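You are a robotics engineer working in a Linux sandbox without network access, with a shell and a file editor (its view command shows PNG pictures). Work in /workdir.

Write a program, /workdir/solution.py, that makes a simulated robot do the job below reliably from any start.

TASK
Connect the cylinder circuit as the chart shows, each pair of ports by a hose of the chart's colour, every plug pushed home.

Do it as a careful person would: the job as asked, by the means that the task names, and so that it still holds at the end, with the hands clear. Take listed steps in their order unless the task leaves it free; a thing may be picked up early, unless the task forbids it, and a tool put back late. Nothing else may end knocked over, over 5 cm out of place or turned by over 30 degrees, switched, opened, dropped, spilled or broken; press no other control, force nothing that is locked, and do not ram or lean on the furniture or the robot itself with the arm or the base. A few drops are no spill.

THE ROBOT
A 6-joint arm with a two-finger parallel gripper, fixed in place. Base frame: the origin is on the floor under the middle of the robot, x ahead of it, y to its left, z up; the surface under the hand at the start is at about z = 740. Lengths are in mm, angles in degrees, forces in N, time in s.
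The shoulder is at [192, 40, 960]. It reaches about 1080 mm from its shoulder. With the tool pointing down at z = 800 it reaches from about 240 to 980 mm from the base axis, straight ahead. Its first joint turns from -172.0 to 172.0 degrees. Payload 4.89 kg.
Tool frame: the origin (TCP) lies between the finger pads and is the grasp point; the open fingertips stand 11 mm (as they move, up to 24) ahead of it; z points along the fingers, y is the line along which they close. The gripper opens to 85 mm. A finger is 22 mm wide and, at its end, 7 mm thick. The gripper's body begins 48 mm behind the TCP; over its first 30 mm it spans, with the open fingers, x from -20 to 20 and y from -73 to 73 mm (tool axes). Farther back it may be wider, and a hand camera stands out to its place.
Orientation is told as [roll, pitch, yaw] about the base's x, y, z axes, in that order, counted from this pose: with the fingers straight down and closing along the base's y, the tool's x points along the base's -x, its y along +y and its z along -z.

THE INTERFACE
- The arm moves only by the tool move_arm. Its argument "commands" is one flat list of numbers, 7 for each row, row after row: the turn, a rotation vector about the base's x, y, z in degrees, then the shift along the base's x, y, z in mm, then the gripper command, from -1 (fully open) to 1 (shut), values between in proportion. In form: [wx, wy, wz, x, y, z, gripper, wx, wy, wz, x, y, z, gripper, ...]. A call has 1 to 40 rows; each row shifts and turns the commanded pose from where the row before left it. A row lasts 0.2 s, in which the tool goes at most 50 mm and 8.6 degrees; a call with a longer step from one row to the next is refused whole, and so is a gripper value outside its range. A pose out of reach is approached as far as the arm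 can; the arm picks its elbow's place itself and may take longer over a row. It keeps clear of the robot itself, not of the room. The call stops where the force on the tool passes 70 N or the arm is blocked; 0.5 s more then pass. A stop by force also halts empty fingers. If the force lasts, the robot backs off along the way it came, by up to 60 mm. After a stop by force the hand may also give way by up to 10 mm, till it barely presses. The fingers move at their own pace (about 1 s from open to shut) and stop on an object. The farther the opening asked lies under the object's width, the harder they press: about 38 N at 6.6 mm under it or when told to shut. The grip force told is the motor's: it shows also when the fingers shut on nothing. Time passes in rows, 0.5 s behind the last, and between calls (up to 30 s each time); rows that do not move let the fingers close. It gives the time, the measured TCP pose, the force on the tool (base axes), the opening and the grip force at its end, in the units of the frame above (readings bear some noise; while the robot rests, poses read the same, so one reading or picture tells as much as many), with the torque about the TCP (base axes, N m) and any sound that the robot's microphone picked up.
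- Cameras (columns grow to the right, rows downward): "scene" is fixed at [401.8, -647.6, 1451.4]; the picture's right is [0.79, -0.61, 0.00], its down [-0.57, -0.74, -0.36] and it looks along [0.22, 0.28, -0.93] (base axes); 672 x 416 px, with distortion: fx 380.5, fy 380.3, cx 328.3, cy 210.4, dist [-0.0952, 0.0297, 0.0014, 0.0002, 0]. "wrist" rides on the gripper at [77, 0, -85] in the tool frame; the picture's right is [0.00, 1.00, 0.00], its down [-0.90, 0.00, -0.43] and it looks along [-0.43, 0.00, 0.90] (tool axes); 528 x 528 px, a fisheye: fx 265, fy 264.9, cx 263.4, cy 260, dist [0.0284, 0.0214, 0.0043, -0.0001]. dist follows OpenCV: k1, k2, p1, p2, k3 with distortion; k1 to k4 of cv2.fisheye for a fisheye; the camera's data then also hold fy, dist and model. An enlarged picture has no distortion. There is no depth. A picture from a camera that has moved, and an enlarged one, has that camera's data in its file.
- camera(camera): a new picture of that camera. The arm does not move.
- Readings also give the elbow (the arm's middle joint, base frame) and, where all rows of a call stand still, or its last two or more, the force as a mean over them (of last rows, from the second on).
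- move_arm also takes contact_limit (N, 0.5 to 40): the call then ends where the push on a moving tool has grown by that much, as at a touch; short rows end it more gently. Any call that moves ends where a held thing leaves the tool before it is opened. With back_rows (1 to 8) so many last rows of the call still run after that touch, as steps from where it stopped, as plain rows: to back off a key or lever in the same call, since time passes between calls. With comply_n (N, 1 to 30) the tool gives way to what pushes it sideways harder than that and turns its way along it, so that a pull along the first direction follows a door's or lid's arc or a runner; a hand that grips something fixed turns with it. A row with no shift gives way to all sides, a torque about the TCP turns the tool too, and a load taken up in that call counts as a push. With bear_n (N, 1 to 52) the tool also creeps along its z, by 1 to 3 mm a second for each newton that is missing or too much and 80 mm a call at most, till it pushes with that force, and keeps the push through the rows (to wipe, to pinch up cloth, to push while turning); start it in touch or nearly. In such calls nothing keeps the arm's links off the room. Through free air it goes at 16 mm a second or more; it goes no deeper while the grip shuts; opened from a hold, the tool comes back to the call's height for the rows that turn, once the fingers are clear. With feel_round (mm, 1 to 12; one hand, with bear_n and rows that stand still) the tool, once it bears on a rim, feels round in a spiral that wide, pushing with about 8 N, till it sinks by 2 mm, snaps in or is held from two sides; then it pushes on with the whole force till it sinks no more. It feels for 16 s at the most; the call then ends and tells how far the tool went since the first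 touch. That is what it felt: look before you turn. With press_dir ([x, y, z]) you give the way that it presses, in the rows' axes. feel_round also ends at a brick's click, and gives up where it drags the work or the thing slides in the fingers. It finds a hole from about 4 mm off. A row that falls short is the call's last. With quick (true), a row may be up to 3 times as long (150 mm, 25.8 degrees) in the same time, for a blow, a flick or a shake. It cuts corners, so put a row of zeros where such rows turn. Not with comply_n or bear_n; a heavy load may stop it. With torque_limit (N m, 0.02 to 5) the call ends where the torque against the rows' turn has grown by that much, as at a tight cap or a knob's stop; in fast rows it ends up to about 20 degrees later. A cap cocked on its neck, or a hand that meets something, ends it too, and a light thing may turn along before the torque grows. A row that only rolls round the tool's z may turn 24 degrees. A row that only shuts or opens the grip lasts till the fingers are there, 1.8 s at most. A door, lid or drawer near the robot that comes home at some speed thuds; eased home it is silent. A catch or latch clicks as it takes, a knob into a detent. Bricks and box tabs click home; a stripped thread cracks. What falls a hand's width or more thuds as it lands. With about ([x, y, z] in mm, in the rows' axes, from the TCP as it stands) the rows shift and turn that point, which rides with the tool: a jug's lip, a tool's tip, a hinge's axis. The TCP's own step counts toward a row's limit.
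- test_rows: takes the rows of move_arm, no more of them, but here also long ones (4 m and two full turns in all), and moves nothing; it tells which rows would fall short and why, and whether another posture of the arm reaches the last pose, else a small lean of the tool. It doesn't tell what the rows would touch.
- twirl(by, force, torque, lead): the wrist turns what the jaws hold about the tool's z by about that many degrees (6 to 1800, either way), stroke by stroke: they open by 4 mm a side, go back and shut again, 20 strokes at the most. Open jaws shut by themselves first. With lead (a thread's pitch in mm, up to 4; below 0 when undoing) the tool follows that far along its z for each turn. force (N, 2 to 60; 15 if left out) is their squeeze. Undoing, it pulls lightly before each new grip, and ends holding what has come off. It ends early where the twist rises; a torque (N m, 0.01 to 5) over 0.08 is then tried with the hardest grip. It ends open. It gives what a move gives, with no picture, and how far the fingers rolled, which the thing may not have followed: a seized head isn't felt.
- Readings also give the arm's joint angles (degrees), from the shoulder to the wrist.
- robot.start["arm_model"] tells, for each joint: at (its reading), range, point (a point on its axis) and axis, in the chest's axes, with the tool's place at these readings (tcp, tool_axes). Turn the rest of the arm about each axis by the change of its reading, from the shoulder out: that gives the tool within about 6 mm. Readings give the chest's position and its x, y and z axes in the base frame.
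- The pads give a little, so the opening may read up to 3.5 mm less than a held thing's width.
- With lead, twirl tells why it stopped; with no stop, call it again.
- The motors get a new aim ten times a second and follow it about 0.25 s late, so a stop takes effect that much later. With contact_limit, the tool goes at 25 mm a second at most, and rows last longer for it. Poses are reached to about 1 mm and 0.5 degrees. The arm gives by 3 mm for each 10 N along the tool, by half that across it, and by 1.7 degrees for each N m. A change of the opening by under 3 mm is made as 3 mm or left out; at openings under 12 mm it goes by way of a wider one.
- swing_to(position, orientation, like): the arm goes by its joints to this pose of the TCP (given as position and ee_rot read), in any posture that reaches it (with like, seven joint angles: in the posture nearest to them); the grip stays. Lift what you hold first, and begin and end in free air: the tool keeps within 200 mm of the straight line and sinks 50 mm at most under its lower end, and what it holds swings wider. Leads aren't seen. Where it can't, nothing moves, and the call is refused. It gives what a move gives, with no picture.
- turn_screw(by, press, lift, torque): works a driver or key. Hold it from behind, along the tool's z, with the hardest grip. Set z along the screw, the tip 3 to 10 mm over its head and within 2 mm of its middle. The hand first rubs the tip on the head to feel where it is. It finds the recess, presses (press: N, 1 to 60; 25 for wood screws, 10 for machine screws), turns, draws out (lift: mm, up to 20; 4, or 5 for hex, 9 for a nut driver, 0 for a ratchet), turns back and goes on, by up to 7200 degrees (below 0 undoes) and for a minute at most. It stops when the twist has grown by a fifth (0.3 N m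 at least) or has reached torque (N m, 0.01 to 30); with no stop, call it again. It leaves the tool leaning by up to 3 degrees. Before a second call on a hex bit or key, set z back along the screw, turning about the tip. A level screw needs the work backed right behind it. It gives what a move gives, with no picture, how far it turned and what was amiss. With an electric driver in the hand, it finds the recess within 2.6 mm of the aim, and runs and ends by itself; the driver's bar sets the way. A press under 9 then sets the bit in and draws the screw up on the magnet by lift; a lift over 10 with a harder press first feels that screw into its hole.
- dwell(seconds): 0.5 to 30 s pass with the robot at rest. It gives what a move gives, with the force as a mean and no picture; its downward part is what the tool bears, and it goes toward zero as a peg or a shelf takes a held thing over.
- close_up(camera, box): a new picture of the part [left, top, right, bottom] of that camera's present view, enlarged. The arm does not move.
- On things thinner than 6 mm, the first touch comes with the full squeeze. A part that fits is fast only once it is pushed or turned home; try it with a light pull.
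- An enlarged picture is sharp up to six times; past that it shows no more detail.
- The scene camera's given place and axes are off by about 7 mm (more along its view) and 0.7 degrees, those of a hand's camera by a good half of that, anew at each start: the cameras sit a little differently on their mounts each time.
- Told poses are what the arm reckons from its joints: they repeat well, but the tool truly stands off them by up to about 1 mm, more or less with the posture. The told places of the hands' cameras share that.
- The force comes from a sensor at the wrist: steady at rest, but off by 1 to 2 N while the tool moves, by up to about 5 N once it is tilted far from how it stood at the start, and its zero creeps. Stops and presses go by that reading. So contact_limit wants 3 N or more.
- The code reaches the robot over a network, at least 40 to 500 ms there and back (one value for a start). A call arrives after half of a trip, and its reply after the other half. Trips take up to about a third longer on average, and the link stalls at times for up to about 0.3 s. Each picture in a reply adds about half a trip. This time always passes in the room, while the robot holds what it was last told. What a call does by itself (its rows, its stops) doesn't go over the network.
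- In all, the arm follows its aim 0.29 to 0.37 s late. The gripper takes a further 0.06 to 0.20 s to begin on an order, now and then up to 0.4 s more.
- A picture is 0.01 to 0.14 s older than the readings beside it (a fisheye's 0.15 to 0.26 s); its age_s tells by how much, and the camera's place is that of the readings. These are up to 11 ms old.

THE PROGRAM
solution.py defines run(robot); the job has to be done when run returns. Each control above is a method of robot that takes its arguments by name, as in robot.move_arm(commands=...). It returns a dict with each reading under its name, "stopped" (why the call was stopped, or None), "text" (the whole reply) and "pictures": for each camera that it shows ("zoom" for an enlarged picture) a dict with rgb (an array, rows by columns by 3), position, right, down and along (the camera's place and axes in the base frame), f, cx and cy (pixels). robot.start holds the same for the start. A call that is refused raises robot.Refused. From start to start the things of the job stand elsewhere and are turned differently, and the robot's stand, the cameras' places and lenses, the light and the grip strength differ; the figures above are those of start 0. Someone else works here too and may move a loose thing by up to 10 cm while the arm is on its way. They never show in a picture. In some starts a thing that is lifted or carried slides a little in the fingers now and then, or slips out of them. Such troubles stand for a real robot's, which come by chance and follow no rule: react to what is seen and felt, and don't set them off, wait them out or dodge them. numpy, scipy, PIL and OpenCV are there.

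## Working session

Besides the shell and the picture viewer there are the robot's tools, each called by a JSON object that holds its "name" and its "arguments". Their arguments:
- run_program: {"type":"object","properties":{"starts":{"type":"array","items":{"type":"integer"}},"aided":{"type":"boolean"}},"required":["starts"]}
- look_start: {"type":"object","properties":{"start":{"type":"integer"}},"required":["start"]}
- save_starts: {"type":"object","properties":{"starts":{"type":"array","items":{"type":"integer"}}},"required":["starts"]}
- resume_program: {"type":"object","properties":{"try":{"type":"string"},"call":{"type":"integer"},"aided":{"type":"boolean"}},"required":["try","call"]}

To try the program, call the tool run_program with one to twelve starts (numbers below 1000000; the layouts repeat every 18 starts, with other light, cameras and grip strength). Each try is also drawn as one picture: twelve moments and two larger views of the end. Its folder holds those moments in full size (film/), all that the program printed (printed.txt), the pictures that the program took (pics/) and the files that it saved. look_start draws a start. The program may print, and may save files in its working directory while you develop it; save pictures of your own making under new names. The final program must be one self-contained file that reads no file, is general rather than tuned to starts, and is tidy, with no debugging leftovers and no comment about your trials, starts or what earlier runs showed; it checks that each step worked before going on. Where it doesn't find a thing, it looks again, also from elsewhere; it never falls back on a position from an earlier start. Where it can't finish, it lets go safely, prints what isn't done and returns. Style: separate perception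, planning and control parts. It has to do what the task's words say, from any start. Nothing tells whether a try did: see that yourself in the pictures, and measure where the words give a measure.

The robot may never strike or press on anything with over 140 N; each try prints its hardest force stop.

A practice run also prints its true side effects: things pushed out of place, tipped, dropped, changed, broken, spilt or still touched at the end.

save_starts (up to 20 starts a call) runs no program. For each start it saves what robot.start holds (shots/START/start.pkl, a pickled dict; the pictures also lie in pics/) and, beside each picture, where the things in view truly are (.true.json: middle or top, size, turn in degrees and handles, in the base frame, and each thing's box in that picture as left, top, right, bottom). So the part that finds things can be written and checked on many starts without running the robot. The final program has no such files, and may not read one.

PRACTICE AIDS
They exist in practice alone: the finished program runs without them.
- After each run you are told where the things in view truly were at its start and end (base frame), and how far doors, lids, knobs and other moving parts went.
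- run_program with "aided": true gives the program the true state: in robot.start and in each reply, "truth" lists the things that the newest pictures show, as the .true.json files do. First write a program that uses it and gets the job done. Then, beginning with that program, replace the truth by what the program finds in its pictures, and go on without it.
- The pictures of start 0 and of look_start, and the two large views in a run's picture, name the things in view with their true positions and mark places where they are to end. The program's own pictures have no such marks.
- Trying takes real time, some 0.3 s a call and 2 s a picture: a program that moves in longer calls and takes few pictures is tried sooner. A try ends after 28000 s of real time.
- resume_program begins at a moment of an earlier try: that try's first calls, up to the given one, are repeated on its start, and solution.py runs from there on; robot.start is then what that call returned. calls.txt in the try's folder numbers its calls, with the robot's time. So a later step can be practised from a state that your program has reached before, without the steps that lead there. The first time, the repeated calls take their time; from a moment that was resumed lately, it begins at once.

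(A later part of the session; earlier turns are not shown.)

```bash
cd /workdir && head -c 29000 src/30_plan.py
```

```text
# =============================================================================
# Planning
# =============================================================================

LOOK = unit([-0.17, 0.0, 1.0])    # the camera's ray that the fingers leave free, in the tool frame
PAD_HALF, PAD_END = 11.0, 24.0
APPROACH, HOVER, RETREAT = 35.0, 50.0, 45.0
RELEASE_GAP = 24.0
OVERRUN = 0.5                     # of the way by which a plug comes in from the side, to brush hoses off the port
TETHER = 265.0                    # how far a plug may go from the other end of its hose
HANG, HANG_ASIDE = 268.0, 40.0    # the far tip of a hose that hangs from an upright plug: under it, and off the hand
LAID = 225.0                      # from a port to the loose plug of a hose that is laid out straight


def hold_rotation(axis, side, lean):
    """Tool axes with the fingers at `lean` to a plug's axis and the hand on the given side of it."""
    c, s = np.cos(np.radians(lean))[..., None], np.sin(np.radians(lean))[..., None]
    x, z = s * axis + c * side, c * axis - s * side
    return np.stack([x, np.cross(z, x), z], -1)


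@dataclass
class Hold:
    """How a plug sits between the pads: its centre in the tool frame and its angle to the fingers."""
    centre: np.ndarray
    lean: float
    backwards: bool = False       # the camera is on the hose's side
    gaps: tuple = (11.5, 15.6)    # what the opening may read; a hose is too thin to tell from nothing
    reach: float = TETHER         # how far it may go from the other end of the hose

    @classmethod
    def planned(cls, lean, depth, backwards=False):
        """The pads' lowest corner `depth` under the plug's axis, and their edge clear of a port's collar."""
        acute = np.radians(min(lean, 180 - lean, 89))
        if lean <= 55:
            along = min(-2.5, SEATED - 3 - (depth + 7.8) * np.tan(acute))
        else:
            behind = depth / np.tan(acute)
            along = (behind - min(depth * np.tan(acute), 2 * PAD_HALF / np.sin(acute) - behind)) / 2
        sign = 1 if lean <= 90 else -1
        hold = cls(np.array([-sign * PAD_HALF, 0, PAD_END]), lean, backwards)
        hold.centre += depth * hold.side - sign * along * hold.forward
        return hold

    @property
    def forward(self):
        return np.array([np.sin(np.radians(self.lean)), 0, np.cos(np.radians(self.lean))])

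    @property
    def side(self):
        return np.cross((0, 1, 0), self.forward)

    @property
    def axis(self):
        return -self.forward if self.backwards else self.forward

    @property
    def tip(self):
        return self.centre + TIP_END * self.axis

    @property
    def pushable(self):
        """Whether the plug can go home before the pads meet the port's collar."""
        corner, lean = np.array([-PAD_HALF, 0, PAD_END]) - self.centre, np.radians(self.lean)
        edge = corner @ self.axis + min((4.5 - corner @ self.side) * np.tan(lean), 2 * PAD_HALF * np.sin(lean))
        return not self.backwards and 20 < self.lean < 60 and edge < SEATED + 0.5

    @property
    def by_hose(self):
        return self.gaps[1] < 2 * BODY_RADIUS

    def pose(self, centre, axis, side):
        """The tool pose(s) that put the held plug at a place."""
        rot = hold_rotation(-axis if self.backwards else axis, side, np.asarray(self.lean))
        return centre - rot @ self.centre, rot


# Holds that can push a plug home and all that can move one, with their costs; and holds on its hose.
PUSH_HOLDS = [(Hold.planned(lean, depth), abs(lean - 38) / 10 + (6 - depth) * 1.2)
              for lean in (30, 35, 40, 45, 50) for depth in (6.0, 4.5)]
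ANY_HOLDS = [(Hold.planned(lean, depth, backwards), abs(lean - 80) / 40 + (6 - depth) * 0.8)
             for lean in range(30, 131, 20) for depth in (6.0, 4.0) for backwards in (False, True)]
HOSE_HOLDS = [replace(Hold.planned(90, 4.0, backwards), gaps=(-1, 9)) for backwards in (False, True)]
USUAL_HOLD = Hold.planned(42, 6.0)
# How a plug may come to lie off its aim (along, aside, turned), and the cost if it cannot be taken there.
STRAYS = ((-1.2, 0, 0, 3), (0.5, 1, 25, 3), (0.5, -1, -25, 3), (0, 1.8, -25, 3), (0, -1.8, 25, 3), (0, 0, 0, 12))
SIDES = level(np.arange(0, 360, 10.0))    # of a port, on which the hand may stand


@dataclass
class Grasp:
    cost: float
    hold: Hold
    pos: np.ndarray
    rot: np.ndarray
    gap: float
    way: np.ndarray               # from where the fingers come, and whither they lift

    @property
    def above(self):
        return self.pos + APPROACH * self.way


class Hand:
    """The hand's shape at one opening, as points on its outside and as boxes."""

    def __init__(self, gap):
        boxes = hand_boxes(gap)
        fine = [0, 1, 4, 5]
        camera = (63, 101, -16, 16, -114, -79)
        drum = np.concatenate([level(np.arange(0, 360, 20.0)) * 40 + z * UP for z in range(-97, -200, -17)])
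        self.fingers = np.concatenate([self.edges(box, 4) for box in boxes[fine]])
        self.body = np.concatenate([drum] + [self.edges(box, 12) for box in (*np.delete(boxes, fine, 0), camera)])
        self.boxes = np.vstack([boxes, camera, (-38, 38, -38, 38, -200, -97)])

    @staticmethod
    def edges(box, step):
        limits = np.reshape(box, (3, 2))
        points = lattice(*(np.linspace(low, high, int((high - low) / step) + 2) for low, high in limits))
        return points[np.isclose(points[..., None], limits).any(2).sum(1) >= 2]


def place(points, pos, rot):
    """Tool-frame points in the base frame, for a stack of poses."""
    return points @ np.swapaxes(rot, -1, -2) + pos[..., None, :]


def wrap_cost(hose_way):
    """For each side of a port, the cost of having the hand where its plug's hose runs to."""
    return 2 * (np.abs(wrap(heading(SIDES) - heading(-hose_way))) / 100) ** 3


def coil_cost(change):
    """The cost of turning a plug about the vertical while its hose is fast at the other end."""
    return 1.5 * (np.abs(change) / 100) ** 3


class Planner:
    def __init__(self, kinematics, terrain):
        self.kinematics, self.terrain = kinematics, terrain
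        self.pairs = {}               # port -> the port that the chart joins it to
        self.aims = {}                # port -> where a hose was laid to from there before
        self.hands = {}
        self.rng = np.random.default_rng(1)

    def hand(self, gap):
        gap = round(gap)
        if gap not in self.hands:
            self.hands[gap] = Hand(gap)
        return self.hands[gap]

    def room(self, pos, rot, gap):
        """By how much the hand and the wrist clear the rigid things; negative if out of reach."""
        _, ok, links = self.kinematics.solve(pos, rot)
        hand, room = self.hand(gap), np.full(len(pos), -np.inf)
        if ok.any():
            parts = ((place(hand.fingers, pos[ok], rot[ok]), 1.5, 0), (place(hand.body, pos[ok], rot[ok]), 7, 5),
                     (links[ok], 55, 62))
            room[ok] = np.min([(points[..., 2] - self.terrain.height(points, margin)).min(1) - keep
                               for points, margin, keep in parts], 0)
        return room

    def leeway(self, pos, rot, gap, shift):
        """As much of a shift as the hand has room for."""
        shifts = np.linspace(0, shift, 15)
        free = self.room(pos + shifts[1:], np.tile(rot, (len(shifts) - 1, 1, 1)), gap) > 0
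        return shifts[np.cumprod(free).sum()]

    def headroom(self, pos, rot, gap):
        """By how much the hand is above all that the seated plugs' hoses can reach."""
        hand = self.hand(gap)
        points = place(np.concatenate([hand.fingers[::7], hand.body[::3]]), pos, rot)
        return (points[..., 2] - self.terrain.canopy(points)).min(-1)

    def winding(self, pos, rot):
        """The hand's turn about the vertical, counted through the wrist's range without a jump."""
        joints = self.kinematics.solve(pos, rot)[0]
        return joints[..., 0] - joints[..., 5]

    def snags(self, pos, rot, gap, clutter, margin=1.0):
        """How much of the clutter lies in the hand: in the fingers, and in the rest of it. Plugs count most."""
        boxes, counts = self.hand(gap).boxes, np.zeros((len(pos), 2))
        for i, (p, r) in enumerate(zip(pos, rot)):
            near = clutter[np.linalg.norm(clutter[:, :3] - p, axis=1) < 200]
            local = ((near[:, :3] - p) @ r)[:, None]
            apart = np.linalg.norm(local - np.clip(local, boxes[:, ::2], boxes[:, 1::2]), axis=2)
            inside = ramp(apart - near[:, 3:], margin + 1, margin - 2)
            counts[i] = (near[:, 3] / HOSE_RADIUS) @ np.c_[inside[:, [0, 1, 4, 5]].max(1), inside.max(1)]
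        return counts - counts[:, :1] * (0, 1)

    def viewpoints(self, target, wishes, distance, now, facing=None):
        """Tool poses that see a target from well-spread directions near the wished rays (and hand yaw)."""
        tilt, bearing, yaw, near = lattice(np.arange(0, 56, 11), np.arange(0, 360, 20), np.arange(0, 360, 30),
                                           (1.3, 1.0, 0.8, 0.65)).T
        rays = level(bearing) * np.sin(np.radians(tilt))[:, None] - np.outer(np.cos(np.radians(tilt)), UP)
        rot = tool_rotation(np.outer(yaw, UP))
        axes = np.cross(rot @ LOOK, rays)
        angles = np.arccos(np.clip(np.sum(rot @ LOOK * rays, 1, keepdims=True), -1, 1))
        rot = Rotation.from_rotvec(unit(axes) * angles).as_matrix() @ rot
        pos = target - rays * (distance * near)[:, None] - rot @ CAMERA_AT
        joints, ok, _ = self.kinematics.solve(pos, rot)
        sight = target - rays[:, None] * np.arange(14, 200, 4.0)[:, None]
        ok &= pos[:, 2] > np.maximum(self.terrain.board.table + 170, self.terrain.canopy(pos) + 35)
        hidden = np.any(sight[..., 2] < self.terrain.height(sight, 3), 1)
        cost = np.where(ok, 6 * np.abs(1 - near) + 6 * hidden, np.inf)
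        if facing is not None:
            cost += np.abs(wrap(yaw - facing)) / 15
        last, poses = self.kinematics.solve(*now)[0], []
        for wish in wishes:
            total = cost + np.degrees(np.arccos(np.clip(rays @ unit(wish), -1, 1))) / 8
            total += np.abs(joints - last).sum(1) / 150 + np.abs(joints[:, 5]) / 200
            order = np.argsort(total)[:60]
            order = order[np.isfinite(total[order]) & (self.room(pos[order], rot[order], FULL_GAP) > 15)
                          & (self.headroom(pos[order], rot[order], FULL_GAP) > 0)]
            if len(order):
                poses.append((pos[order[0]], rot[order[0]]))
                last = joints[order[0]]
                cost = cost + 8 * ramp(rays @ rays[order[0]], np.cos(np.radians(30)), np.cos(np.radians(15)))
        return poses

    def grasps(self, plug, holds, clutter, daring):
        """The best ways to take a plug in each of the holds; `daring` lets dearer ones have their turn."""
        top = unit(UP - plug.axis * plug.axis[2] + (1e-3, 0, 0))
        top = unit(top - plug.axis * (top @ plug.axis))
        rolls = np.array([0, 7, 14, 25, 40, 60, 80, 100, 125, 150, 175])
        roll, skew = lattice(np.r_[rolls, -rolls[1:]], (0, -8, 8, -16, 16)).T
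        sides = np.outer(np.cos(np.radians(roll)), top) + np.outer(np.sin(np.radians(roll)), np.cross(plug.axis, top))
        axes = (np.outer(np.cos(np.radians(skew)), plug.axis)
                + np.sin(np.radians(skew))[:, None] * np.cross(sides, plug.axis))
        upright = plug.axis[2] < -0.9
        ways = np.tile(UP, (len(sides), 1)) if upright else sides
        found = []
        for hold, extra in holds:
            centred, rot = hold.pose(plug.centre, axes, sides)
            options = []
            for gap, aside, price in ((27, 0, 0.0), (21, 0, 1.2), (27, 4, 1.5), (27, -4, 1.5)):
                if (aside and upright) or any(grasp.cost < extra + price for grasp in options):
                    break
                pos = centred + aside * rot[..., 1]
                room = np.minimum(self.room(pos, rot, gap), self.room(pos + APPROACH * ways, rot, gap))
                fit = np.flatnonzero((room > -0.5) & (np.abs(skew) < (1 if upright else 2 * gap - 36 - 4 * abs(aside))))
                snags = sum(self.snags(pos[fit] + lift * ways[fit], rot[fit], gap, clutter) for lift in (0, 10))
                snags[:, 0] += self.snags(pos[fit], rot[fit], 16, clutter)[:, 0]
                cost = (extra + price + np.abs(skew[fit]) / 4 + 3 * (top[2] - sides[fit, 2])
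                        + np.abs(roll[fit]) / 15 * top[2] ** 2 + snags @ (0.5, 0.06))
                cost += daring * self.rng.random(len(fit))
                options += [Grasp(c, hold, pos[i], rot[i], gap, ways[i])
                            for c, i, jam in zip(cost, fit, snags[:, 0]) if jam < 12 + 4 * daring]
            found += sorted(options, key=lambda grasp: grasp.cost)[:2]
        return sorted(found, key=lambda grasp: grasp.cost)

    def hose_grasps(self, plug, clutter, daring):
        """The best ways to take a plug's hose, and nothing else, from above; the nearer to the plug the better."""
        found = []
        for i in range(5, min(len(plug.hose) - 5, 30), 4):
            spot, way = plug.hose[i], unit((plug.hose[i - 2] - plug.hose[i + 2]) * (1, 1, 0))
            piece = Plug(plug.colour, np.r_[spot[:2], max(spot[2] - 4, self.terrain.height(spot) + 4.5)], way)
            strangers = clutter[off_clutter(clutter[:, :3], plug.hose[max(i - 8, 0):i + 9]) > 4]
            extra = 7 + i / 8 + 10 * ramp(off_clutter(spot, strangers), 24, 14)
            holds = [(replace(hold, reach=TETHER - CONE_END - TRACE_STEP * i), extra) for hold in HOSE_HOLDS]
            found += self.grasps(piece, holds, clutter, daring)
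        return found

    def drape_cost(self, port):
        """A finished loop falls away from the hand: for each side, the cost of its falling over free ports."""
        board = self.terrain.board
        start, end = board.port(port), board.port(self.pairs[port])
        normal, half = unit(np.cross(UP, end - start)), np.linalg.norm(end - start) / 2
        places = np.array([board.port(name) for name in self.pairs]) - (start + end) / 2
        out, along = places @ normal, places @ unit(end - start)
        covered = (np.hypot(out / 140, along / (half + 25)) < 1) & (np.abs(out) > 1)
        bias = np.sign(out) @ (covered & [name not in self.terrain.seated for name in self.pairs])
        return 0.5 * (abs(bias) - bias * SIDES @ normal)

    def hook_cost(self, pos, rot, gap, clutter):
        """The cost of hoses that the hand would take along when it rises from poses."""
        return 0.1 * sum(self.snags(pos + rise * UP, rot, gap, clutter, 3).sum(1) for rise in (0, 30, 60))

    def way_out(self, pos, rot, gap, clutter):
        """The shift that draws the open fingers off a plug: along their own line, or steeper if need be."""
        shifts = RETREAT * np.array([-rot[:, 2], unit(UP - rot[:, 2]), UP])
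        rots = np.tile(rot, (len(shifts), 1, 1))
        room = np.min([self.room(pos + share * shifts, rots, gap) for share in (0.3, 0.5, 0.75, 1)], 0)
        cost = self.hook_cost(pos + shifts, rots, gap, clutter) + (0, 0.7, 1.4) + (room < -1) * (100, 100, 50)
        return shifts[cost.argmin()]

    def stances(self, hold, port, clutter):
        """For each side of a port: the hand's pose with the held plug home, and the cost of that pose."""
        pos, rot = hold.pose(self.terrain.board.port(port) + SEATED * UP, -UP, SIDES)
        stations = (pos + 2 * UP, pos + HOVER * UP, pos - RETREAT * rot[..., 2])
        room = np.min([self.room(p, rot, RELEASE_GAP) for p in stations] + [self.room(pos - UP, rot, 14) + 2], 0)
        snags = sum(self.snags(p, rot, RELEASE_GAP, clutter, margin) for p in stations[:2] for margin in (2, 12))
        cost = snags @ (0.08, 0.08) + self.hook_cost(stations[2], rot, RELEASE_GAP, clutter)
        cost += 2 * ramp(np.abs(self.kinematics.solve(pos, rot)[0][:, 5]), 150, 170)
        return pos, rot, np.where(room > -1, cost + self.drape_cost(port), np.inf)

    def hover(self, hold, pos, rot, clutter, wary=False):
        """Where to come down for a stance: over the port, or beside hoses that the plug would press on to it."""
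        mouth = pos + rot @ hold.centre - SEATED * UP
        shifts = np.vstack([np.zeros(3), 18 * SIDES[::3], 28 * SIDES[::3]])
        low = clutter[np.abs(clutter[:, 2] - mouth[2] - 30) < 32]
        cost = 3 * ramp(off_clutter((mouth + shifts)[:, :2], low), 22, 10) + np.linalg.norm(shifts, axis=1) / 28
        if wary:
            cost += np.r_[9, self.rng.random(len(shifts) - 1)]
        rots = np.tile(rot, (len(shifts), 1, 1))
        free = self.terrain.height(mouth + shifts, 10) < mouth[2] + 0.5
        free &= self.terrain.height(mouth - OVERRUN * shifts, 10) < mouth[2] + 0.5
        for share, height in ((1, HOVER), (1, HOME_DEPTH), (-OVERRUN, HOME_DEPTH)):
            free &= self.room(pos + share * shifts + height * UP, rots, 14) > 0
        return pos + shifts[np.argmin(np.where(free, cost, np.inf))] + HOVER * UP

    def insertions(self, hold, port, tether, clutter, start, wary=False):
        """The best tool poses for coming down to a port, as (cost, position, axes).

        After a failure, `wary` turns the hand to another side and has the plug come in from beside the port.
        """
        pos, rot, cost = self.stances(hold, port, clutter)
        cost = cost + wrap_cost(tether - self.terrain.board.port(port))
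        cost += coil_cost(self.winding(pos, rot) - self.winding(*start))
        if wary:
            cost += 3 * ramp(SIDES @ start[1] @ hold.side, 0.8, 0.95)
        return [(cost[i], self.hover(hold, pos[i], rot[i], clutter, wary), rot[i])
                for i in np.argsort(cost)[:8] if np.isfinite(cost[i])]

    def first_grasp(self, plug, ports, clutter, others, daring):
        """The best grasp from which a whole hose can be lifted and laid from one of its ports, or None."""
        for grasp in self.grasps(plug, PUSH_HOLDS, clutter, daring)[:4]:
            if self.laying((grasp.above, grasp.rot), grasp.hold, ports, others, 0):
                return grasp
        return None

    def second_grasp(self, plug, port, tether, clutter, others, daring):
        """The best grasp from which a hose's loose end can go straight into the port, or None."""
        options = [(grasp.cost + cost, grasp, pos, rot)
                   for grasp in self.grasps(plug, PUSH_HOLDS, clutter, daring)[:10]
                   for cost, pos, rot in self.insertions(grasp.hold, port, tether, others, (grasp.pos, grasp.rot))[:3]]
        for cost, grasp, pos, rot in sorted(options, key=lambda option: option[0])[:12]:
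            if cost < 25 + 5 * daring and self.carry((grasp.above, grasp.rot), (pos, rot), grasp.hold, tether, others):
                return grasp
        return None

    def handiness(self, centres, bearing, dip, scatter, clutter):
        """The cost of taking plugs that come to lie about so, and the tool's poses for it."""
        cost = 0.0
        for along, aside, swing, price in STRAYS:
            axes = unit(level(bearing + swing) - dip * UP)
            at = centres + scatter * (along * level(bearing) + aside * level(bearing + 90))
            at[:, 2] = self.terrain.height(at) + BODY_RADIUS + 1 + 9 * dip
            pos, rot = USUAL_HOLD.pose(at, axes, unit(UP - axes * axes[:, 2:]))
            cost = cost + price * (self.room(pos, rot, 27) < 0)
        return cost + self.snags(pos, rot, 27, clutter, 8) @ (0.08, 0.08), pos, rot

    def landings(self, hold, ports, clutter):
        """Ways to lay a hose out from either port, as (cost, port, stance, where to set the other plug down).

        The more the hose has to twist round the hand, the nearer and the more aslant that plug ends up.
        """
        terrain, table, options = self.terrain, self.terrain.board.table, []
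        side, twist, reach = lattice(np.arange(len(SIDES)), np.arange(-80, 81, 20), (LAID - 35, LAID)).T
        side = side.astype(int)
        bearing = heading(-SIDES[side]) + twist
        ways, aside = level(bearing), level(bearing + 90)
        drawn = np.minimum(reach, LAID - 0.8 * np.abs(twist)) - 12
        scatter = lattice((-22, 0, 22), (-22, 0, 22))
        for first, second in (ports, ports[::-1]):
            mouth = terrain.board.port(first)
            aims = mouth + reach[:, None] * ways
            aims[:, 2] = terrain.height(aims) + BODY_RADIUS + 3
            spots = mouth + drawn[:, None] * ways - 0.2 * twist[:, None] * aside
            cost, pos, rot = self.handiness(spots, bearing + 0.43 * twist, 0.3, 20, clutter)
            for weight, places in ((1.0, spots), (0.5, aims)):
                near = places[:, None] + scatter[:, :1] * ways[:, None] + scatter[:, 1:] * aside[:, None]
                bad = (terrain.height(near, 14) > table + 12) + 0.3 * (terrain.height(near, 3) > table + 1)
                bad += 2.0 * (terrain.from_edge(near) < 30) + ramp(off_clutter(near[..., :2], clutter), 32, 16)
                cost += weight * (10 * bad.mean(1) + ramp(terrain.from_edge(places), 130, 50))
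            line = mouth + np.linspace(0.2, 0.9, 8)[:, None, None] * (spots - mouth)
            cost += 3 * ramp(off_clutter(line[..., :2], clutter), 25, 8).mean(0)
            cost += sum(5 * ramp(np.linalg.norm(aims - aim, axis=1), 90, 40) for aim in self.aims.get(first, ()))
            cost += (LAID - reach) / 25 + 3 * (np.abs(twist) / 80) ** 2.5
            end_pos, end_rot, price = self.stances(USUAL_HOLD, second, clutter)
            price = price + wrap_cost(mouth - terrain.board.port(second))
            cost += (price + coil_cost(self.winding(end_pos, end_rot) - self.winding(pos, rot)[:, None])).min(1)
            pos, rot, price = self.stances(hold, first, clutter)
            options += [(c, first, (pos[i], rot[i]), aim)
                        for c, i, aim in zip(cost + price[side], side, aims) if np.isfinite(c)]
        return options

    def laying(self, start, hold, ports, clutter, daring):
        """How to lift a hose clear, set its hanging plug down and draw the held one over a port.

        Gives the port, the other plug's place and the path, or None.
        """
        terrain = self.terrain
        heights = terrain.board.table + np.array([360, 440, 540])
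        options = [(cost + np.linalg.norm((spot - start[0])[:2]) / 120 + daring * self.rng.random(), port, stance, spot)
                   for cost, port, stance, spot in self.landings(hold, ports, clutter)]

        def trouble(pos, rot):
            held = place(hold.centre[None], pos, rot)[:, 0]
            tip = held - np.outer(HANG + 70 * (1 + (rot @ hold.axis)[:, 2]), UP)
            hanging = tip[:, 2] > terrain.board.table
            low = hanging & (tip[:, 2] < terrain.height(tip, 30) + 5) | (off_clutter(tip, clutter) < 35)
            moves = np.linalg.norm(np.diff(held[:, :2], axis=0), axis=1)
            return (low | ~hanging | (terrain.from_edge(held) < 10))[1:] @ moves / 25 + len(pos) / 15

        for _, port, (pos, rot), spot in sorted(options, key=lambda option: option[0])[:30]:
            way = unit((spot - terrain.board.port(port)) * (1, 1, 0))
            pivot = spot + TIP_END * way - (BODY_RADIUS + 3) * UP
            end = self.hover(hold, pos, rot, clutter) + rot @ hold.centre - pivot
            share = np.linspace(0, 1, 24)[:, None]
            angle, radius = share * np.arccos(unit(end)[2]), HANG + share * (np.linalg.norm(end) - HANG)
            arc = pivot + radius * (np.cos(angle) * UP + np.sin(angle) * unit(end * (1, 1, 0))) - rot @ hold.centre
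            arc += (1 - share) * HANG_ASIDE * (rot @ hold.side)
            arc_rot = np.tile(rot, (len(arc), 1, 1))
            paths = (path[:2] for path in self.paths(start, (arc[0], rot), hold.centre, heights, 18, 5))
            paths = [path for path in paths if self.passable(*path, 14)] if self.passable(arc, arc_rot, 14) else []
            if paths:
                lift, lift_rot = min(paths, key=lambda path: trouble(*path))
                return port, spot, (np.vstack([lift, arc[1:]]), np.concatenate([lift_rot, arc_rot[1:]]))
        return None

    def resting_places(self, hold, start, tether, clutter):
        """Tool poses over places where a leaning grasp can take the held plug, as (cost, position, axes)."""
        board = self.terrain.board
        u, v, bearing = lattice(np.arange(-380, 381, 20), np.arange(-160, 200, 20), np.arange(0, 360, 20)).T
        centres, axes = board.world(np.stack([u, v, 0 * u + BODY_RADIUS + 1.5 - PORT_HEIGHT], 1)), level(bearing)
        away = np.linalg.norm(centres - tether, axis=1)
        ok = (self.terrain.height(centres, 30) < board.table + 1) & (self.terrain.from_edge(centres) > 70)
        ok &= (away < hold.reach - 15) & (away > 50)
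        centres, axes, bearing = centres[ok], axes[ok], bearing[ok]
        pos, rot = hold.pose(centres, axes, UP)
        cost = np.linalg.norm(pos - start[0], axis=1) / 60 + coil_cost(self.winding(pos, rot) - self.winding(*start))
        cost += 1 - np.sum(axes * unit(centres - tether), 1) + 5 * ramp(off_clutter(centres, clutter), 45, 15)
        cost += 2 * ramp(np.linalg.norm(pos - start[0], axis=1), 50, 35) + 4 * ramp(away[ok], 120, 50)
        cost += 2 * (self.terrain.height(centres, 55) > board.table + 1)
        outward = unit((centres - self.kinematics.base) * (1, 1, 0))
        for swing in (-25, 0, 25):
            cost += 4 * ~self.kinematics.solve(*USUAL_HOLD.pose(centres + 20 * outward, level(bearing + swing), UP))[1]
        order = np.argsort(np.where(self.kinematics.solve(pos, rot)[1], cost, np.inf))[:200]
        pos, rot = pos[order], rot[order]
        cost = cost[order] + self.handiness(centres[order], bearing[order], 0, 10, clutter)[0]
        room = np.minimum(self.room(pos, rot, RELEASE_GAP), self.room(pos + APPROACH * UP, rot, RELEASE_GAP))
        return [(cost[i], pos[i] + APPROACH * UP, rot[i]) for i in np.argsort(cost) if room[i] > 0]

    def relocation(self, plug, tether, clutter, others, daring):
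        """The best grasp for only laying the plug somewhere handier, or None."""
        grasps = self.grasps(plug, ANY_HOLDS, clutter, daring) + self.hose_grasps(plug, clutter, daring)
        options = [(grasp.cost + cost, grasp, pos, rot)
                   for grasp in sorted(grasps, key=lambda grasp: grasp.cost)[:16]
                   for cost, pos, rot in self.resting_places(grasp.hold, (grasp.pos, grasp.rot), tether, others)[:2]]
        for _, grasp, pos, rot in sorted(options, key=lambda option: option[0])[:12]:
            if self.carry((grasp.above, grasp.rot), (pos, rot), grasp.hold, tether, others):
                return grasp
        return None

    def rise(self, point, rot, about, height):
        """How far the tool's point `about` can go up to a height in a line, which slants where reach is short."""
        outward = unit((point - self.kinematics.base) * (1, 1, 0))
        ways = UP - np.outer((0, 0.2, -0.2, 0.45, -0.45, 0.8), outward)
        lines = point + ways[:, None] * np.linspace(0, max(height - point[2], 0), 12)[:, None]
        ok = self.kinematics.solve(lines + 8 * UP - rot @ about, np.tile(rot, (*lines.shape[:2], 1, 1)))[1]
        counts = np.cumprod(ok[:, 1:], 1).sum(1)
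        return lines[counts.argmax(), counts.max()]

    def paths(self, start, goal, about, heights, step, spin):
        """Paths that take the tool's point `about` up, across and down: positions, axes, and which go across."""
        (p0, r0), (p1, r1) = start, goal
        p0, p1 = p0 + r0 @ about, p1 + r1 @ about
        a0, a1 = tool_angles(r0), tool_angles(r1)
        change = wrap(a1 - a0)
        change[2] += 360 * np.rint((self.winding(*goal) - self.winding(*start) - change[2]) / 360)
        tops = [(height, self.rise(p0, r0, about, height), self.rise(p1, r1, about, height)) for height in heights]
        for pull, (height, *ends) in itertools.product((0, 70, -70, 140, 220), tops):
            via = (ends[0] + ends[1]) / 2
            via = via + max(height - via[2], 0) * UP - pull * unit((via - self.kinematics.base) * (1, 1, 0))
            corners = np.array([p0, ends[0], via, ends[1], p1])
            shares = np.array([0, 0, 0.5, 1, 1])
            effort = np.maximum(np.linalg.norm(np.diff(corners, axis=0), axis=1) / step,
                                np.diff(shares) * np.linalg.norm(change) / spin)
            knots = np.r_[0, np.cumsum(np.ceil(effort))] + np.arange(5) * 1e-6
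            ticks = np.arange(1, max(knots[-1], 1.5))
            rot = tool_rotation(a0 + np.outer(np.interp(ticks, knots, shares), change))
            pos = np.stack([np.interp(ticks, knots, c) for c in corners.T], 1) - rot @ about
            yield pos, rot, (ticks >= knots[1] - 0.5) & (ticks <= knots[3] + 0.5)

    def passable(self, pos, rot, gap):
        joints, ok, _ = self.kinematics.solve(pos, rot)
        return ok.all() and np.all(np.abs(np.diff(joints, axis=0)) < 35) and self.room(pos, rot, gap).min() > 0
```

```bash
cd /workdir && tail -c +29001 src/30_plan.py; cat src/40_control.py src/45_eyes.py
```

```text
    def travel(self, start, goal, gap):
        """The path for the empty hand that keeps best over the hoses, or None."""
        heights = self.terrain.board.table + np.array([170, 220, 275, 350, 120])
        best, least = None, np.inf
        for pos, rot, across in self.paths(start, goal, np.zeros(3), heights, 42, 7.5):
            depth = np.maximum(-self.headroom(pos[across], rot[across], gap), 0).sum()
            if depth < least and self.passable(pos, rot, gap):
                best, least = (pos, rot), depth
            if least == 0:
                break
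        return best

    def carry(self, start, goal, hold, tether, clutter):
        """A path for a held plug that neither pulls on its hose nor ploughs through others, or None."""
        heights = self.terrain.board.table + np.array([150, 185] if hold.by_hose else [60, 115, 150, 185])
        best, least = None, np.inf
        for count, (pos, rot, _) in enumerate(self.paths(start, goal, hold.centre, heights, 14, 5)):
            if best is not None and count % len(heights) == 0:
                break
            plug = place(hold.centre + np.outer((-CONE_END, 0, TIP_END), hold.axis), pos, rot)
            low = (plug[..., 2] - self.terrain.height(plug, 14)).min(1)
            if not self.passable(pos, rot, 14) or low.min() < min(12, low[0] - 1, low[-1] - 1):
                continue
            reach = np.linalg.norm(plug[:, 0] - tether, axis=1)
            cost = max(reach.max() - max(hold.reach - 25, reach[0], reach[-1]), 0) / 4 + len(pos) / 30
            cost += (self.snags(pos[::2], rot[::2], 14, clutter) @ (0.1, 0.05)).sum()
            if cost < least:
                best, least = (pos, rot), cost
        return best


# =============================================================================
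# Control
# =============================================================================

GIVE, SIDE_GIVE = 0.3, 0.15       # mm that the arm yields for each N along and across a plug


class Setback(Exception):
    """A step did not work out; the job looks again and goes on."""


class Arm:
    """The robot's motions, with its latest readings."""

    def __init__(self, robot):
        self.robot = robot
        self.grip = -1.0
        self.sounds = []
        self.note(robot.start)

    def note(self, reply):
        self.pos, self.rot = np.array(reply["position"], float), tool_rotation(reply["ee_rot"])
        self.force, self.torque = np.array(reply["wrist_force"], float), np.array(reply["wrist_torque"], float)
        self.gap, self.stopped = reply["finger_gap"], reply["stopped"]

    def call(self, control, **arguments):
        try:
            reply = getattr(self.robot, control)(**arguments)
        except self.robot.Refused as refusal:
            raise Setback(f"the robot refused: {refusal}") from None
        if reply.get("heard"):
            self.sounds.append(str(reply["heard"]))
        return reply

    def heard(self, sound, since):
        return any(sound in entry for entry in self.sounds[since:])

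    @property
    def pose(self):
        return self.pos, self.rot

    def point(self, local):
        return self.pos + self.rot @ local

    def send(self, steps, rest=0, **options):
        """Run rows of turn and shift, then `rest` still ones; gives whether all of them ran."""
        steps = np.vstack([np.reshape(steps, (-1, 6)), np.zeros((rest, 6))])
        rows = np.c_[steps, np.full(len(steps), self.grip)]
        for first in range(0, len(rows), 40):
            self.note(self.call("move_arm", commands=rows[first:first + 40].round(3).ravel().tolist(), **options))
            if self.stopped:
                return False
        return True

    def follow(self, pos, rot, rest=1, **options):
        pos, rot = np.vstack([self.pos, pos]), np.concatenate([self.rot[None], rot])
        turns = Rotation.from_matrix(rot[1:] @ np.swapaxes(rot[:-1], 1, 2)).as_rotvec(degrees=True)
        steps = np.hstack([turns, np.diff(pos, axis=0)])
        parts = np.ceil(np.linalg.norm(steps.reshape(-1, 2, 3), axis=2) / (8.4, 49)).max(1).clip(1).astype(int)
        return self.send(np.repeat(steps / parts[:, None], parts, axis=0), rest, **options)

    def straight(self, pos, rot=None, step=15.0, **options):
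        """Go in a line to a pose, at most `step` in a row."""
        turning = Rotation.from_matrix((self.rot if rot is None else rot) @ self.rot.T).as_rotvec(degrees=True)
        count = int(max(np.linalg.norm(pos - self.pos) / step, np.linalg.norm(turning) / 5)) + 1
        return self.send(np.tile(np.r_[turning, pos - self.pos] / count, (count, 1)), **options)

    def shift(self, by, step=15.0, **options):
        return self.straight(self.pos + by, None, step, **options)

    def open(self, gap):
        grip = 1 - 2 * gap / FULL_GAP
        if grip != self.grip:
            self.grip = grip
            self.send([], rest=1)

    def swing(self, pos, rot, joints):
        self.note(self.call("swing_to", position=pos.tolist(), orientation=tool_angles(rot).tolist(),
                            like=np.insert(joints, 2, 0).tolist()))

    def picture(self, camera, box=None):
        if box is None:
            return self.call("camera", camera=camera)["pictures"][camera]
        return self.call("close_up", camera=camera, box=box)["pictures"]["zoom"]


class Hands:
    """Planned motions: travel, pick up, carry, push home, let go."""

    def __init__(self, arm, planner):
        self.arm, self.planner = arm, planner
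        self.hold = None
        self.misses = []              # by how much the ports lay off their aim: ahead and aside

    def move(self, pos, rot):
        """Follow a path, feeling the way wherever hoses may stand; turn back if the hand is held up."""
        arm, start = self.arm, self.arm.pose
        among = self.planner.headroom(pos, rot, arm.gap) < 0
        for rows in np.split(np.arange(len(pos)), np.flatnonzero(np.diff(among)) + 1):
            guard = {"contact_limit": 12} if among[rows[0]] else {}
            if not arm.follow(pos[rows], rot[rows], rest=2 if rows[-1] == len(pos) - 1 else 0, **guard):
                arm.send([], rest=4)
                break
        self.check_held()
        turned = Rotation.from_matrix(rot @ arm.rot.T).magnitude()
        off = np.linalg.norm(pos - arm.pos, axis=1) + 1.5 * np.degrees(turned)
        if off[-1] > 9:
            back = np.arange(off.argmin())[::-1]
            arm.follow(np.vstack([pos[back], start[0]]), np.concatenate([rot[back], start[1][None]]), contact_limit=25)
            raise Setback("the arm was held up")

    def travel(self, pos, rot):
        """Bring the empty hand to a pose."""
        arm, planner = self.arm, self.planner
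        path = planner.travel(arm.pose, (pos, rot), arm.gap)
        if path is None:
            safe = planner.terrain.board.table + 350
            arm.shift(max(safe - arm.pos[2], 0) * UP, 40)
            middle = planner.kinematics.base + 520 * unit((pos - planner.kinematics.base) * (1, 1, 0))
            middle[2] = safe + 50
            upright = tool_rotation([0, 0, heading(middle - planner.kinematics.base)])
            arm.swing(middle, upright, planner.kinematics.solve(middle, upright)[0])
            path = planner.travel(arm.pose, (pos, rot), arm.gap)
        if path is None:
            raise Setback("there is no way for the hand")
        self.move(*path)

    def take(self, grasp):
        """From above a plug: go down, shut the fingers and lift."""
        arm = self.arm
        clear = arm.straight(grasp.pos + 9 * grasp.way, grasp.rot, 5, contact_limit=6)
        if not (clear and arm.straight(grasp.pos, grasp.rot, 1.5, contact_limit=4)):
            if (arm.pos - grasp.pos) @ grasp.way > 3:
                raise Setback("something is in the fingers' way")
            arm.shift(0.8 * grasp.way)
        arm.open(0)
        if not grasp.hold.gaps[0] < arm.gap < grasp.hold.gaps[1]:
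            raise Setback("the fingers did not shut on the plug alone")
        self.hold = replace(grasp.hold, centre=grasp.hold.centre + (grasp.pos - arm.pos) @ arm.rot * (1, 0, 1))
        arm.straight(grasp.above, grasp.rot, 5, rest=2, contact_limit=25)
        self.check_held()

    def check_held(self):
        if self.hold is not None and self.arm.gap < self.hold.gaps[0]:
            if self.arm.gap < 1.5:
                self.hold = None
            raise Setback("the plug slipped out")

    def carry(self, options, tether, clutter):
        """Take the held plug to the first of the poses that it can get to; gives that pose."""
        for _, pos, rot in options[:12]:
            path = self.planner.carry(self.arm.pose, (pos, rot), self.hold, tether, clutter)
            if path is not None:
                self.move(*path)
                return pos, rot
        raise Setback("there is no way to carry the plug")

    def push_home(self, mouth, offsets):
        """Try the held plug's tip at offsets from a port's mouth; where it sinks in, push until it snaps."""
        arm, tip = self.arm, self.hold.tip
        side = unit(arm.rot @ self.hold.side * (1, 1, 0))
        rot = self.hold.pose(mouth, -UP, side)[1]
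        plane = np.array([side, rot[:, 1]])
        usual = np.median(self.misses[-5:], axis=0) if self.misses else 0
        self.brush(mouth - rot @ tip + 2.5 * UP, rot)
        for offset in offsets:
            aim = mouth + np.add(offset, usual) @ plane - rot @ tip
            arm.straight(aim + 7 * UP, rot, 9, rest=2, contact_limit=8)
            self.check_held()
            free = arm.force
            arm.straight(aim - 7 * UP, rot, 1.5, rest=2, contact_limit=12)
            entered = mouth[2] - arm.point(tip)[2] > 2.8
            miss = plane @ (arm.point(tip) - mouth + SIDE_GIVE * (arm.force - free))
            if entered and self.press(mouth, side, free):
                self.misses.append(miss)
                return True
            arm.shift((max(mouth[2] - arm.point(tip)[2], 0) + GIVE * max(arm.force[2] - free[2], 0) + 5) * UP, 5)
            if entered:
                break
        return False

    def brush(self, pos, rot):
        """If the hand waits to one side of a pose, come down there and sweep through it, pushing hoses away."""
        aside = (self.arm.pos - pos) * (1, 1, 0)
        if np.linalg.norm(aside) > 10 and self.arm.straight(pos + aside, rot, 5, contact_limit=6):
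            self.arm.straight(pos - OVERRUN * aside, rot, 3, contact_limit=5)

    def press(self, mouth, side, free):
        """Push a plug that has entered its port, giving way sideways so that it does not bind."""
        arm, since = self.arm, len(self.arm.sounds)

        def to_go():
            return HOME_DEPTH - (mouth[2] - arm.point(self.hold.tip)[2])

        def ease():
            return SIDE_GIVE * (arm.force - free) * (1, 1, 0)

        arm.shift(ease() - 0.7 * side - (to_go() + 2) * UP, 1.5, contact_limit=18)
        for _ in range(8):
            if arm.heard("snap", since) or arm.force[2] - free[2] > 30 or to_go() < -2.5:
                break
            arm.shift(ease() - 1.6 * UP, rest=2)
        if arm.heard("snap", since):
            arm.shift(ease() + GIVE * max(arm.force[2] - free[2] - 3, 0) * UP)
        return arm.heard("snap", since)

    def put_down(self, tether, clutter):
        """Lay the held plug on the table, where it is easy to take."""
        pos, rot = self.carry(self.planner.resting_places(self.hold, self.arm.pose, tether, clutter), tether, clutter)
        self.arm.straight(pos - (APPROACH - 10) * UP, rot, 5, contact_limit=6)
        self.arm.straight(pos - APPROACH * UP, rot, 2, contact_limit=4)

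    def lower(self):
        """Bring the held plug down as far as there is room, wherever it is."""
        arm, terrain = self.arm, self.planner.terrain
        arm.shift(max(60 - terrain.from_edge(arm.pos), 0) * terrain.board.axes[:, 1], contact_limit=10)
        drops = np.arange(4, 600, 4.0)
        pos, rot = arm.pos - np.outer(drops, UP), np.tile(arm.rot, (len(drops), 1, 1))
        tip = pos + arm.rot @ self.hold.tip
        free = (self.planner.room(pos, rot, RELEASE_GAP) > 1) & (tip[:, 2] > terrain.height(tip, 3) + 6)
        arm.shift(-4 * np.cumprod(free).sum() * UP, contact_limit=5)

    def let_go(self, clutter):
        """Open, draw the fingers off, and rise from among the hoses."""
        arm = self.arm
        arm.open(max(RELEASE_GAP, arm.gap))
        self.hold = None
        arm.shift(self.planner.way_out(*arm.pose, arm.gap, clutter), contact_limit=5)
        for limit, remedy in ((5, self.sidestep), (5, self.sidestep), (5, self.dip), (5, self.sidestep), (25, None)):
            rise = 5 - self.planner.headroom(arm.pos, arm.rot, arm.gap)
            if rise < 5 or arm.shift(rise * UP, contact_limit=limit) or remedy is None:
                break
            remedy()

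    def sidestep(self):
        """Slacken a hose that hangs on the hand, and draw away the side on which it was felt to pull."""
        arm, planner = self.arm, self.planner
        arm.send([], rest=2)
        force, torque = arm.force, arm.torque
        arm.shift(planner.leeway(*arm.pose, arm.gap, -25 * UP), rest=2, contact_limit=8)
        lever, across = np.cross(force - arm.force, torque - arm.torque), arm.rot[:, 1]
        arm.shift(planner.leeway(*arm.pose, arm.gap, -np.copysign(70, lever @ across) * across), contact_limit=5)

    def dip(self):
        """Slacken a hose that hangs on the hand, and point the fingers down so that it slides off."""
        arm = self.arm
        upright = tool_rotation([0, 0, tool_angles(arm.rot)[2]])
        pos = arm.pos - 12 * UP
        if self.planner.room(np.array([pos, pos]), np.array([arm.rot, upright]), arm.gap).min() > 0:
            arm.shift(-12 * UP, contact_limit=8)
            arm.straight(pos, upright, contact_limit=10)


class Eyes:
    """Takes the hand camera to where it is needed and finds things with it."""

    def __init__(self, hands):
        self.hands, self.arm, self.planner = hands, hands.arm, hands.planner
        first = self.arm.robot.start["pictures"]["wrist"]
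        self.lens = View(moved(first, -self.arm.pos @ self.arm.rot, self.arm.rot.T))    # in the tool frame
        self.mount, self.balance = np.zeros(6), None

    @property
    def terrain(self):
        return self.planner.terrain

    def snap(self, target, radius=None):
        """A picture from where the hand is: all the camera sees, or a close-up round a target."""
        arm, box = self.arm, None
        if radius is not None:
            seen = (target - arm.pos) @ arm.rot
            half = int(max(self.lens.focal[0] * radius / np.linalg.norm(seen - self.lens.origin), 44))
            half = min(half, 150)
            x, y = np.clip(self.lens.project(seen), half, (self.lens.width - half, self.lens.height - half))
            box = [int(x) - half, int(y) - half, int(x) + half, int(y) + half]
        picture = dict(arm.picture("wrist", box), **{key: self.lens.picture[key] for key in CAMERA_KEYS})
        return View(moved(picture, *arm.pose), self.mount, self.balance, target, (*arm.pose, arm.gap))

    def views(self, target, radius, wishes, distance, facing=None):
        """Pictures of a place from about the wished directions."""
        views = []
        for pose in self.planner.viewpoints(target, wishes, distance, self.arm.pose, facing):
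            try:
                self.hands.travel(*pose)
            except Setback:
                continue
            views.append(self.snap(target, radius))
        return views

    def slants(self, tilt, bearings):
        """Rays tilted from straight down, by their headings in the board's frame."""
        return [level(self.terrain.board.yaw + b) * np.tan(np.radians(tilt)) - UP for b in bearings]

    def find_board(self):
        """Locate the board, and calibrate the camera's mount on its ports."""
        board = self.rough_board()
        self.planner.terrain = Terrain(board, (-200, 0))
        for view in self.views(board.world((0, -20, 0)), None, [-UP], 380):
            board = align_ports(view, spot_board(view) or board)
            self.planner.terrain = Terrain(board, find_front_edge(view, board))
        middle = board.world((0, 10, 0))
        views = self.views(middle, 150, [-UP] + self.slants(38, [180]), 290, board.yaw + 180)
        views += self.views(middle, 150, self.slants(38, [90]), 290, board.yaw + 90)
        views += self.views(middle, 150, self.slants(38, [0]) + [-UP], 290, board.yaw)
        seen = [sight_ports(view, align_ports(view, board)) for view in views]
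        if sum(len(ports) > 3 for ports in seen) < 3:
            raise Setback("the board's ports are not found")
        for _ in range(2):
            board, self.mount, miss = calibrate(views, seen, board, self.mount)
            seen = [sight_ports(view, board, 2.0) for view in views]
        if miss > 0.6:
            raise Setback("the board's ports do not fit")
        self.terrain.board, self.terrain.maps = board, {}
        self.balance = grey_balance(views[0], board)

    def rough_board(self):
        arm, kinematics = self.arm, self.planner.kinematics
        for camera in ("scene", "wrist"):
            board = spot_board(View(arm.picture(camera)))
            if board is not None:
                return board
        for bearing in (-40, 0, -80, 40, 80):
            pos = kinematics.base * (1, 1, 0) + 560 * level(bearing) + (TABLE_GUESS + 400) * UP
            rot = tool_rotation([0, 0, bearing])
            arm.swing(pos, rot, kinematics.solve(pos, rot)[0])
            board = spot_board(View(arm.picture("wrist"))) or spot_board(View(arm.picture("scene")))
            if board is not None:
                return board
        raise Setback("the board is not found")

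    def find_chart(self):
        """Locate the chart and read it, till two pictures agree on its hoses."""
        board, charts = self.terrain.board, []
        for u, bearing in ((0, 90), (0, 70), (0, 110), (-120, 90), (120, 90), (0, 90)):
            for view in self.views(board.world((u, 270, 60)), 205, self.slants(44, [bearing]), 420):
                charts += filter(None, [read_chart(view, board.table)])
            if charts:
                self.terrain.chart, self.terrain.maps = max(charts[::-1], key=lambda chart: len(chart.links)), {}
                if sum(chart.links == self.terrain.chart.links for chart in charts) > 1:
                    break
        if not charts:
            raise Setback("the chart is not found")
        return self.terrain.chart.links

    def survey(self, target, radius, turned=0):
        views = self.views(target, radius, self.slants(24, np.array([90, 210, 330]) + turned), 200 + radius)
        return Sight(views, self.terrain).survey() if len(views) > 1 else []

    def inspect(self, plug):
        """Fit a plug anew in close-ups from above and from both sides; gives those views."""
        across = np.cross(UP, unit(plug.axis * (1, 1, 0) + (1e-3, 0, 0)))
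        views = self.views(plug.centre, 50, [across - UP, -across - UP], 300)
        self.refit(plug, views)
        return views

    def refit(self, plug, views):
        fitted = Sight(views, self.terrain).fit_body(plug.colour, plug.centre, plug.axis) if views else None
        if fitted is None or fitted.score < HALF_FIT:
            raise Setback("the plug is not where it was")
        plug.centre, plug.axis, plug.score = fitted.centre, fitted.axis, fitted.score
        sharpen(plug, views)

    def check_hold(self):
        """Measure how the plug really sits in the fingers."""
        hold = self.hands.hold
        tip, lean, score = fit_held(self.snap(self.arm.point(hold.centre + 2 * hold.axis), 29), hold.centre, hold.lean)
        if score > 0.3:
            hold.lean = lean
            hold.centre = tip - TIP_END * hold.axis

    def find_mouth(self, port):
        """Where a port is, seen from just over it if nothing hides it."""
        mouth = self.terrain.board.port(port)
        ring = find_ring(self.snap(mouth, 22), mouth, 2.5)
        return mouth if ring is None else ring

    def overview(self):
        """The ports whose mouths can be seen, and the views that show them."""
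        board = self.terrain.board
        views = self.views(board.world((0, 10, 0)), 185, self.slants(22, (90, 210, 330)), 390)
        return {port for view in views for port in sight_ports(view, board, 2.0)}, views

    def seat_height(self, port, views):
        """How far a port's plug is from home, by a closer look if the views leave a doubt; None if it is out."""
        plug = self.terrain.seated_plug(port)
        height, score = fit_height(plug, views)
        if height > 1.0 or score < 0.35:
            views = self.views(plug.centre, 40, self.slants(44, (30, 150, 270)), 300)
            if any(port in sight_ports(view, self.terrain.board, 2.0) for view in views):
                return None
            if len(views) > 1:
                height = fit_height(plug, views)[0]
        return height
```

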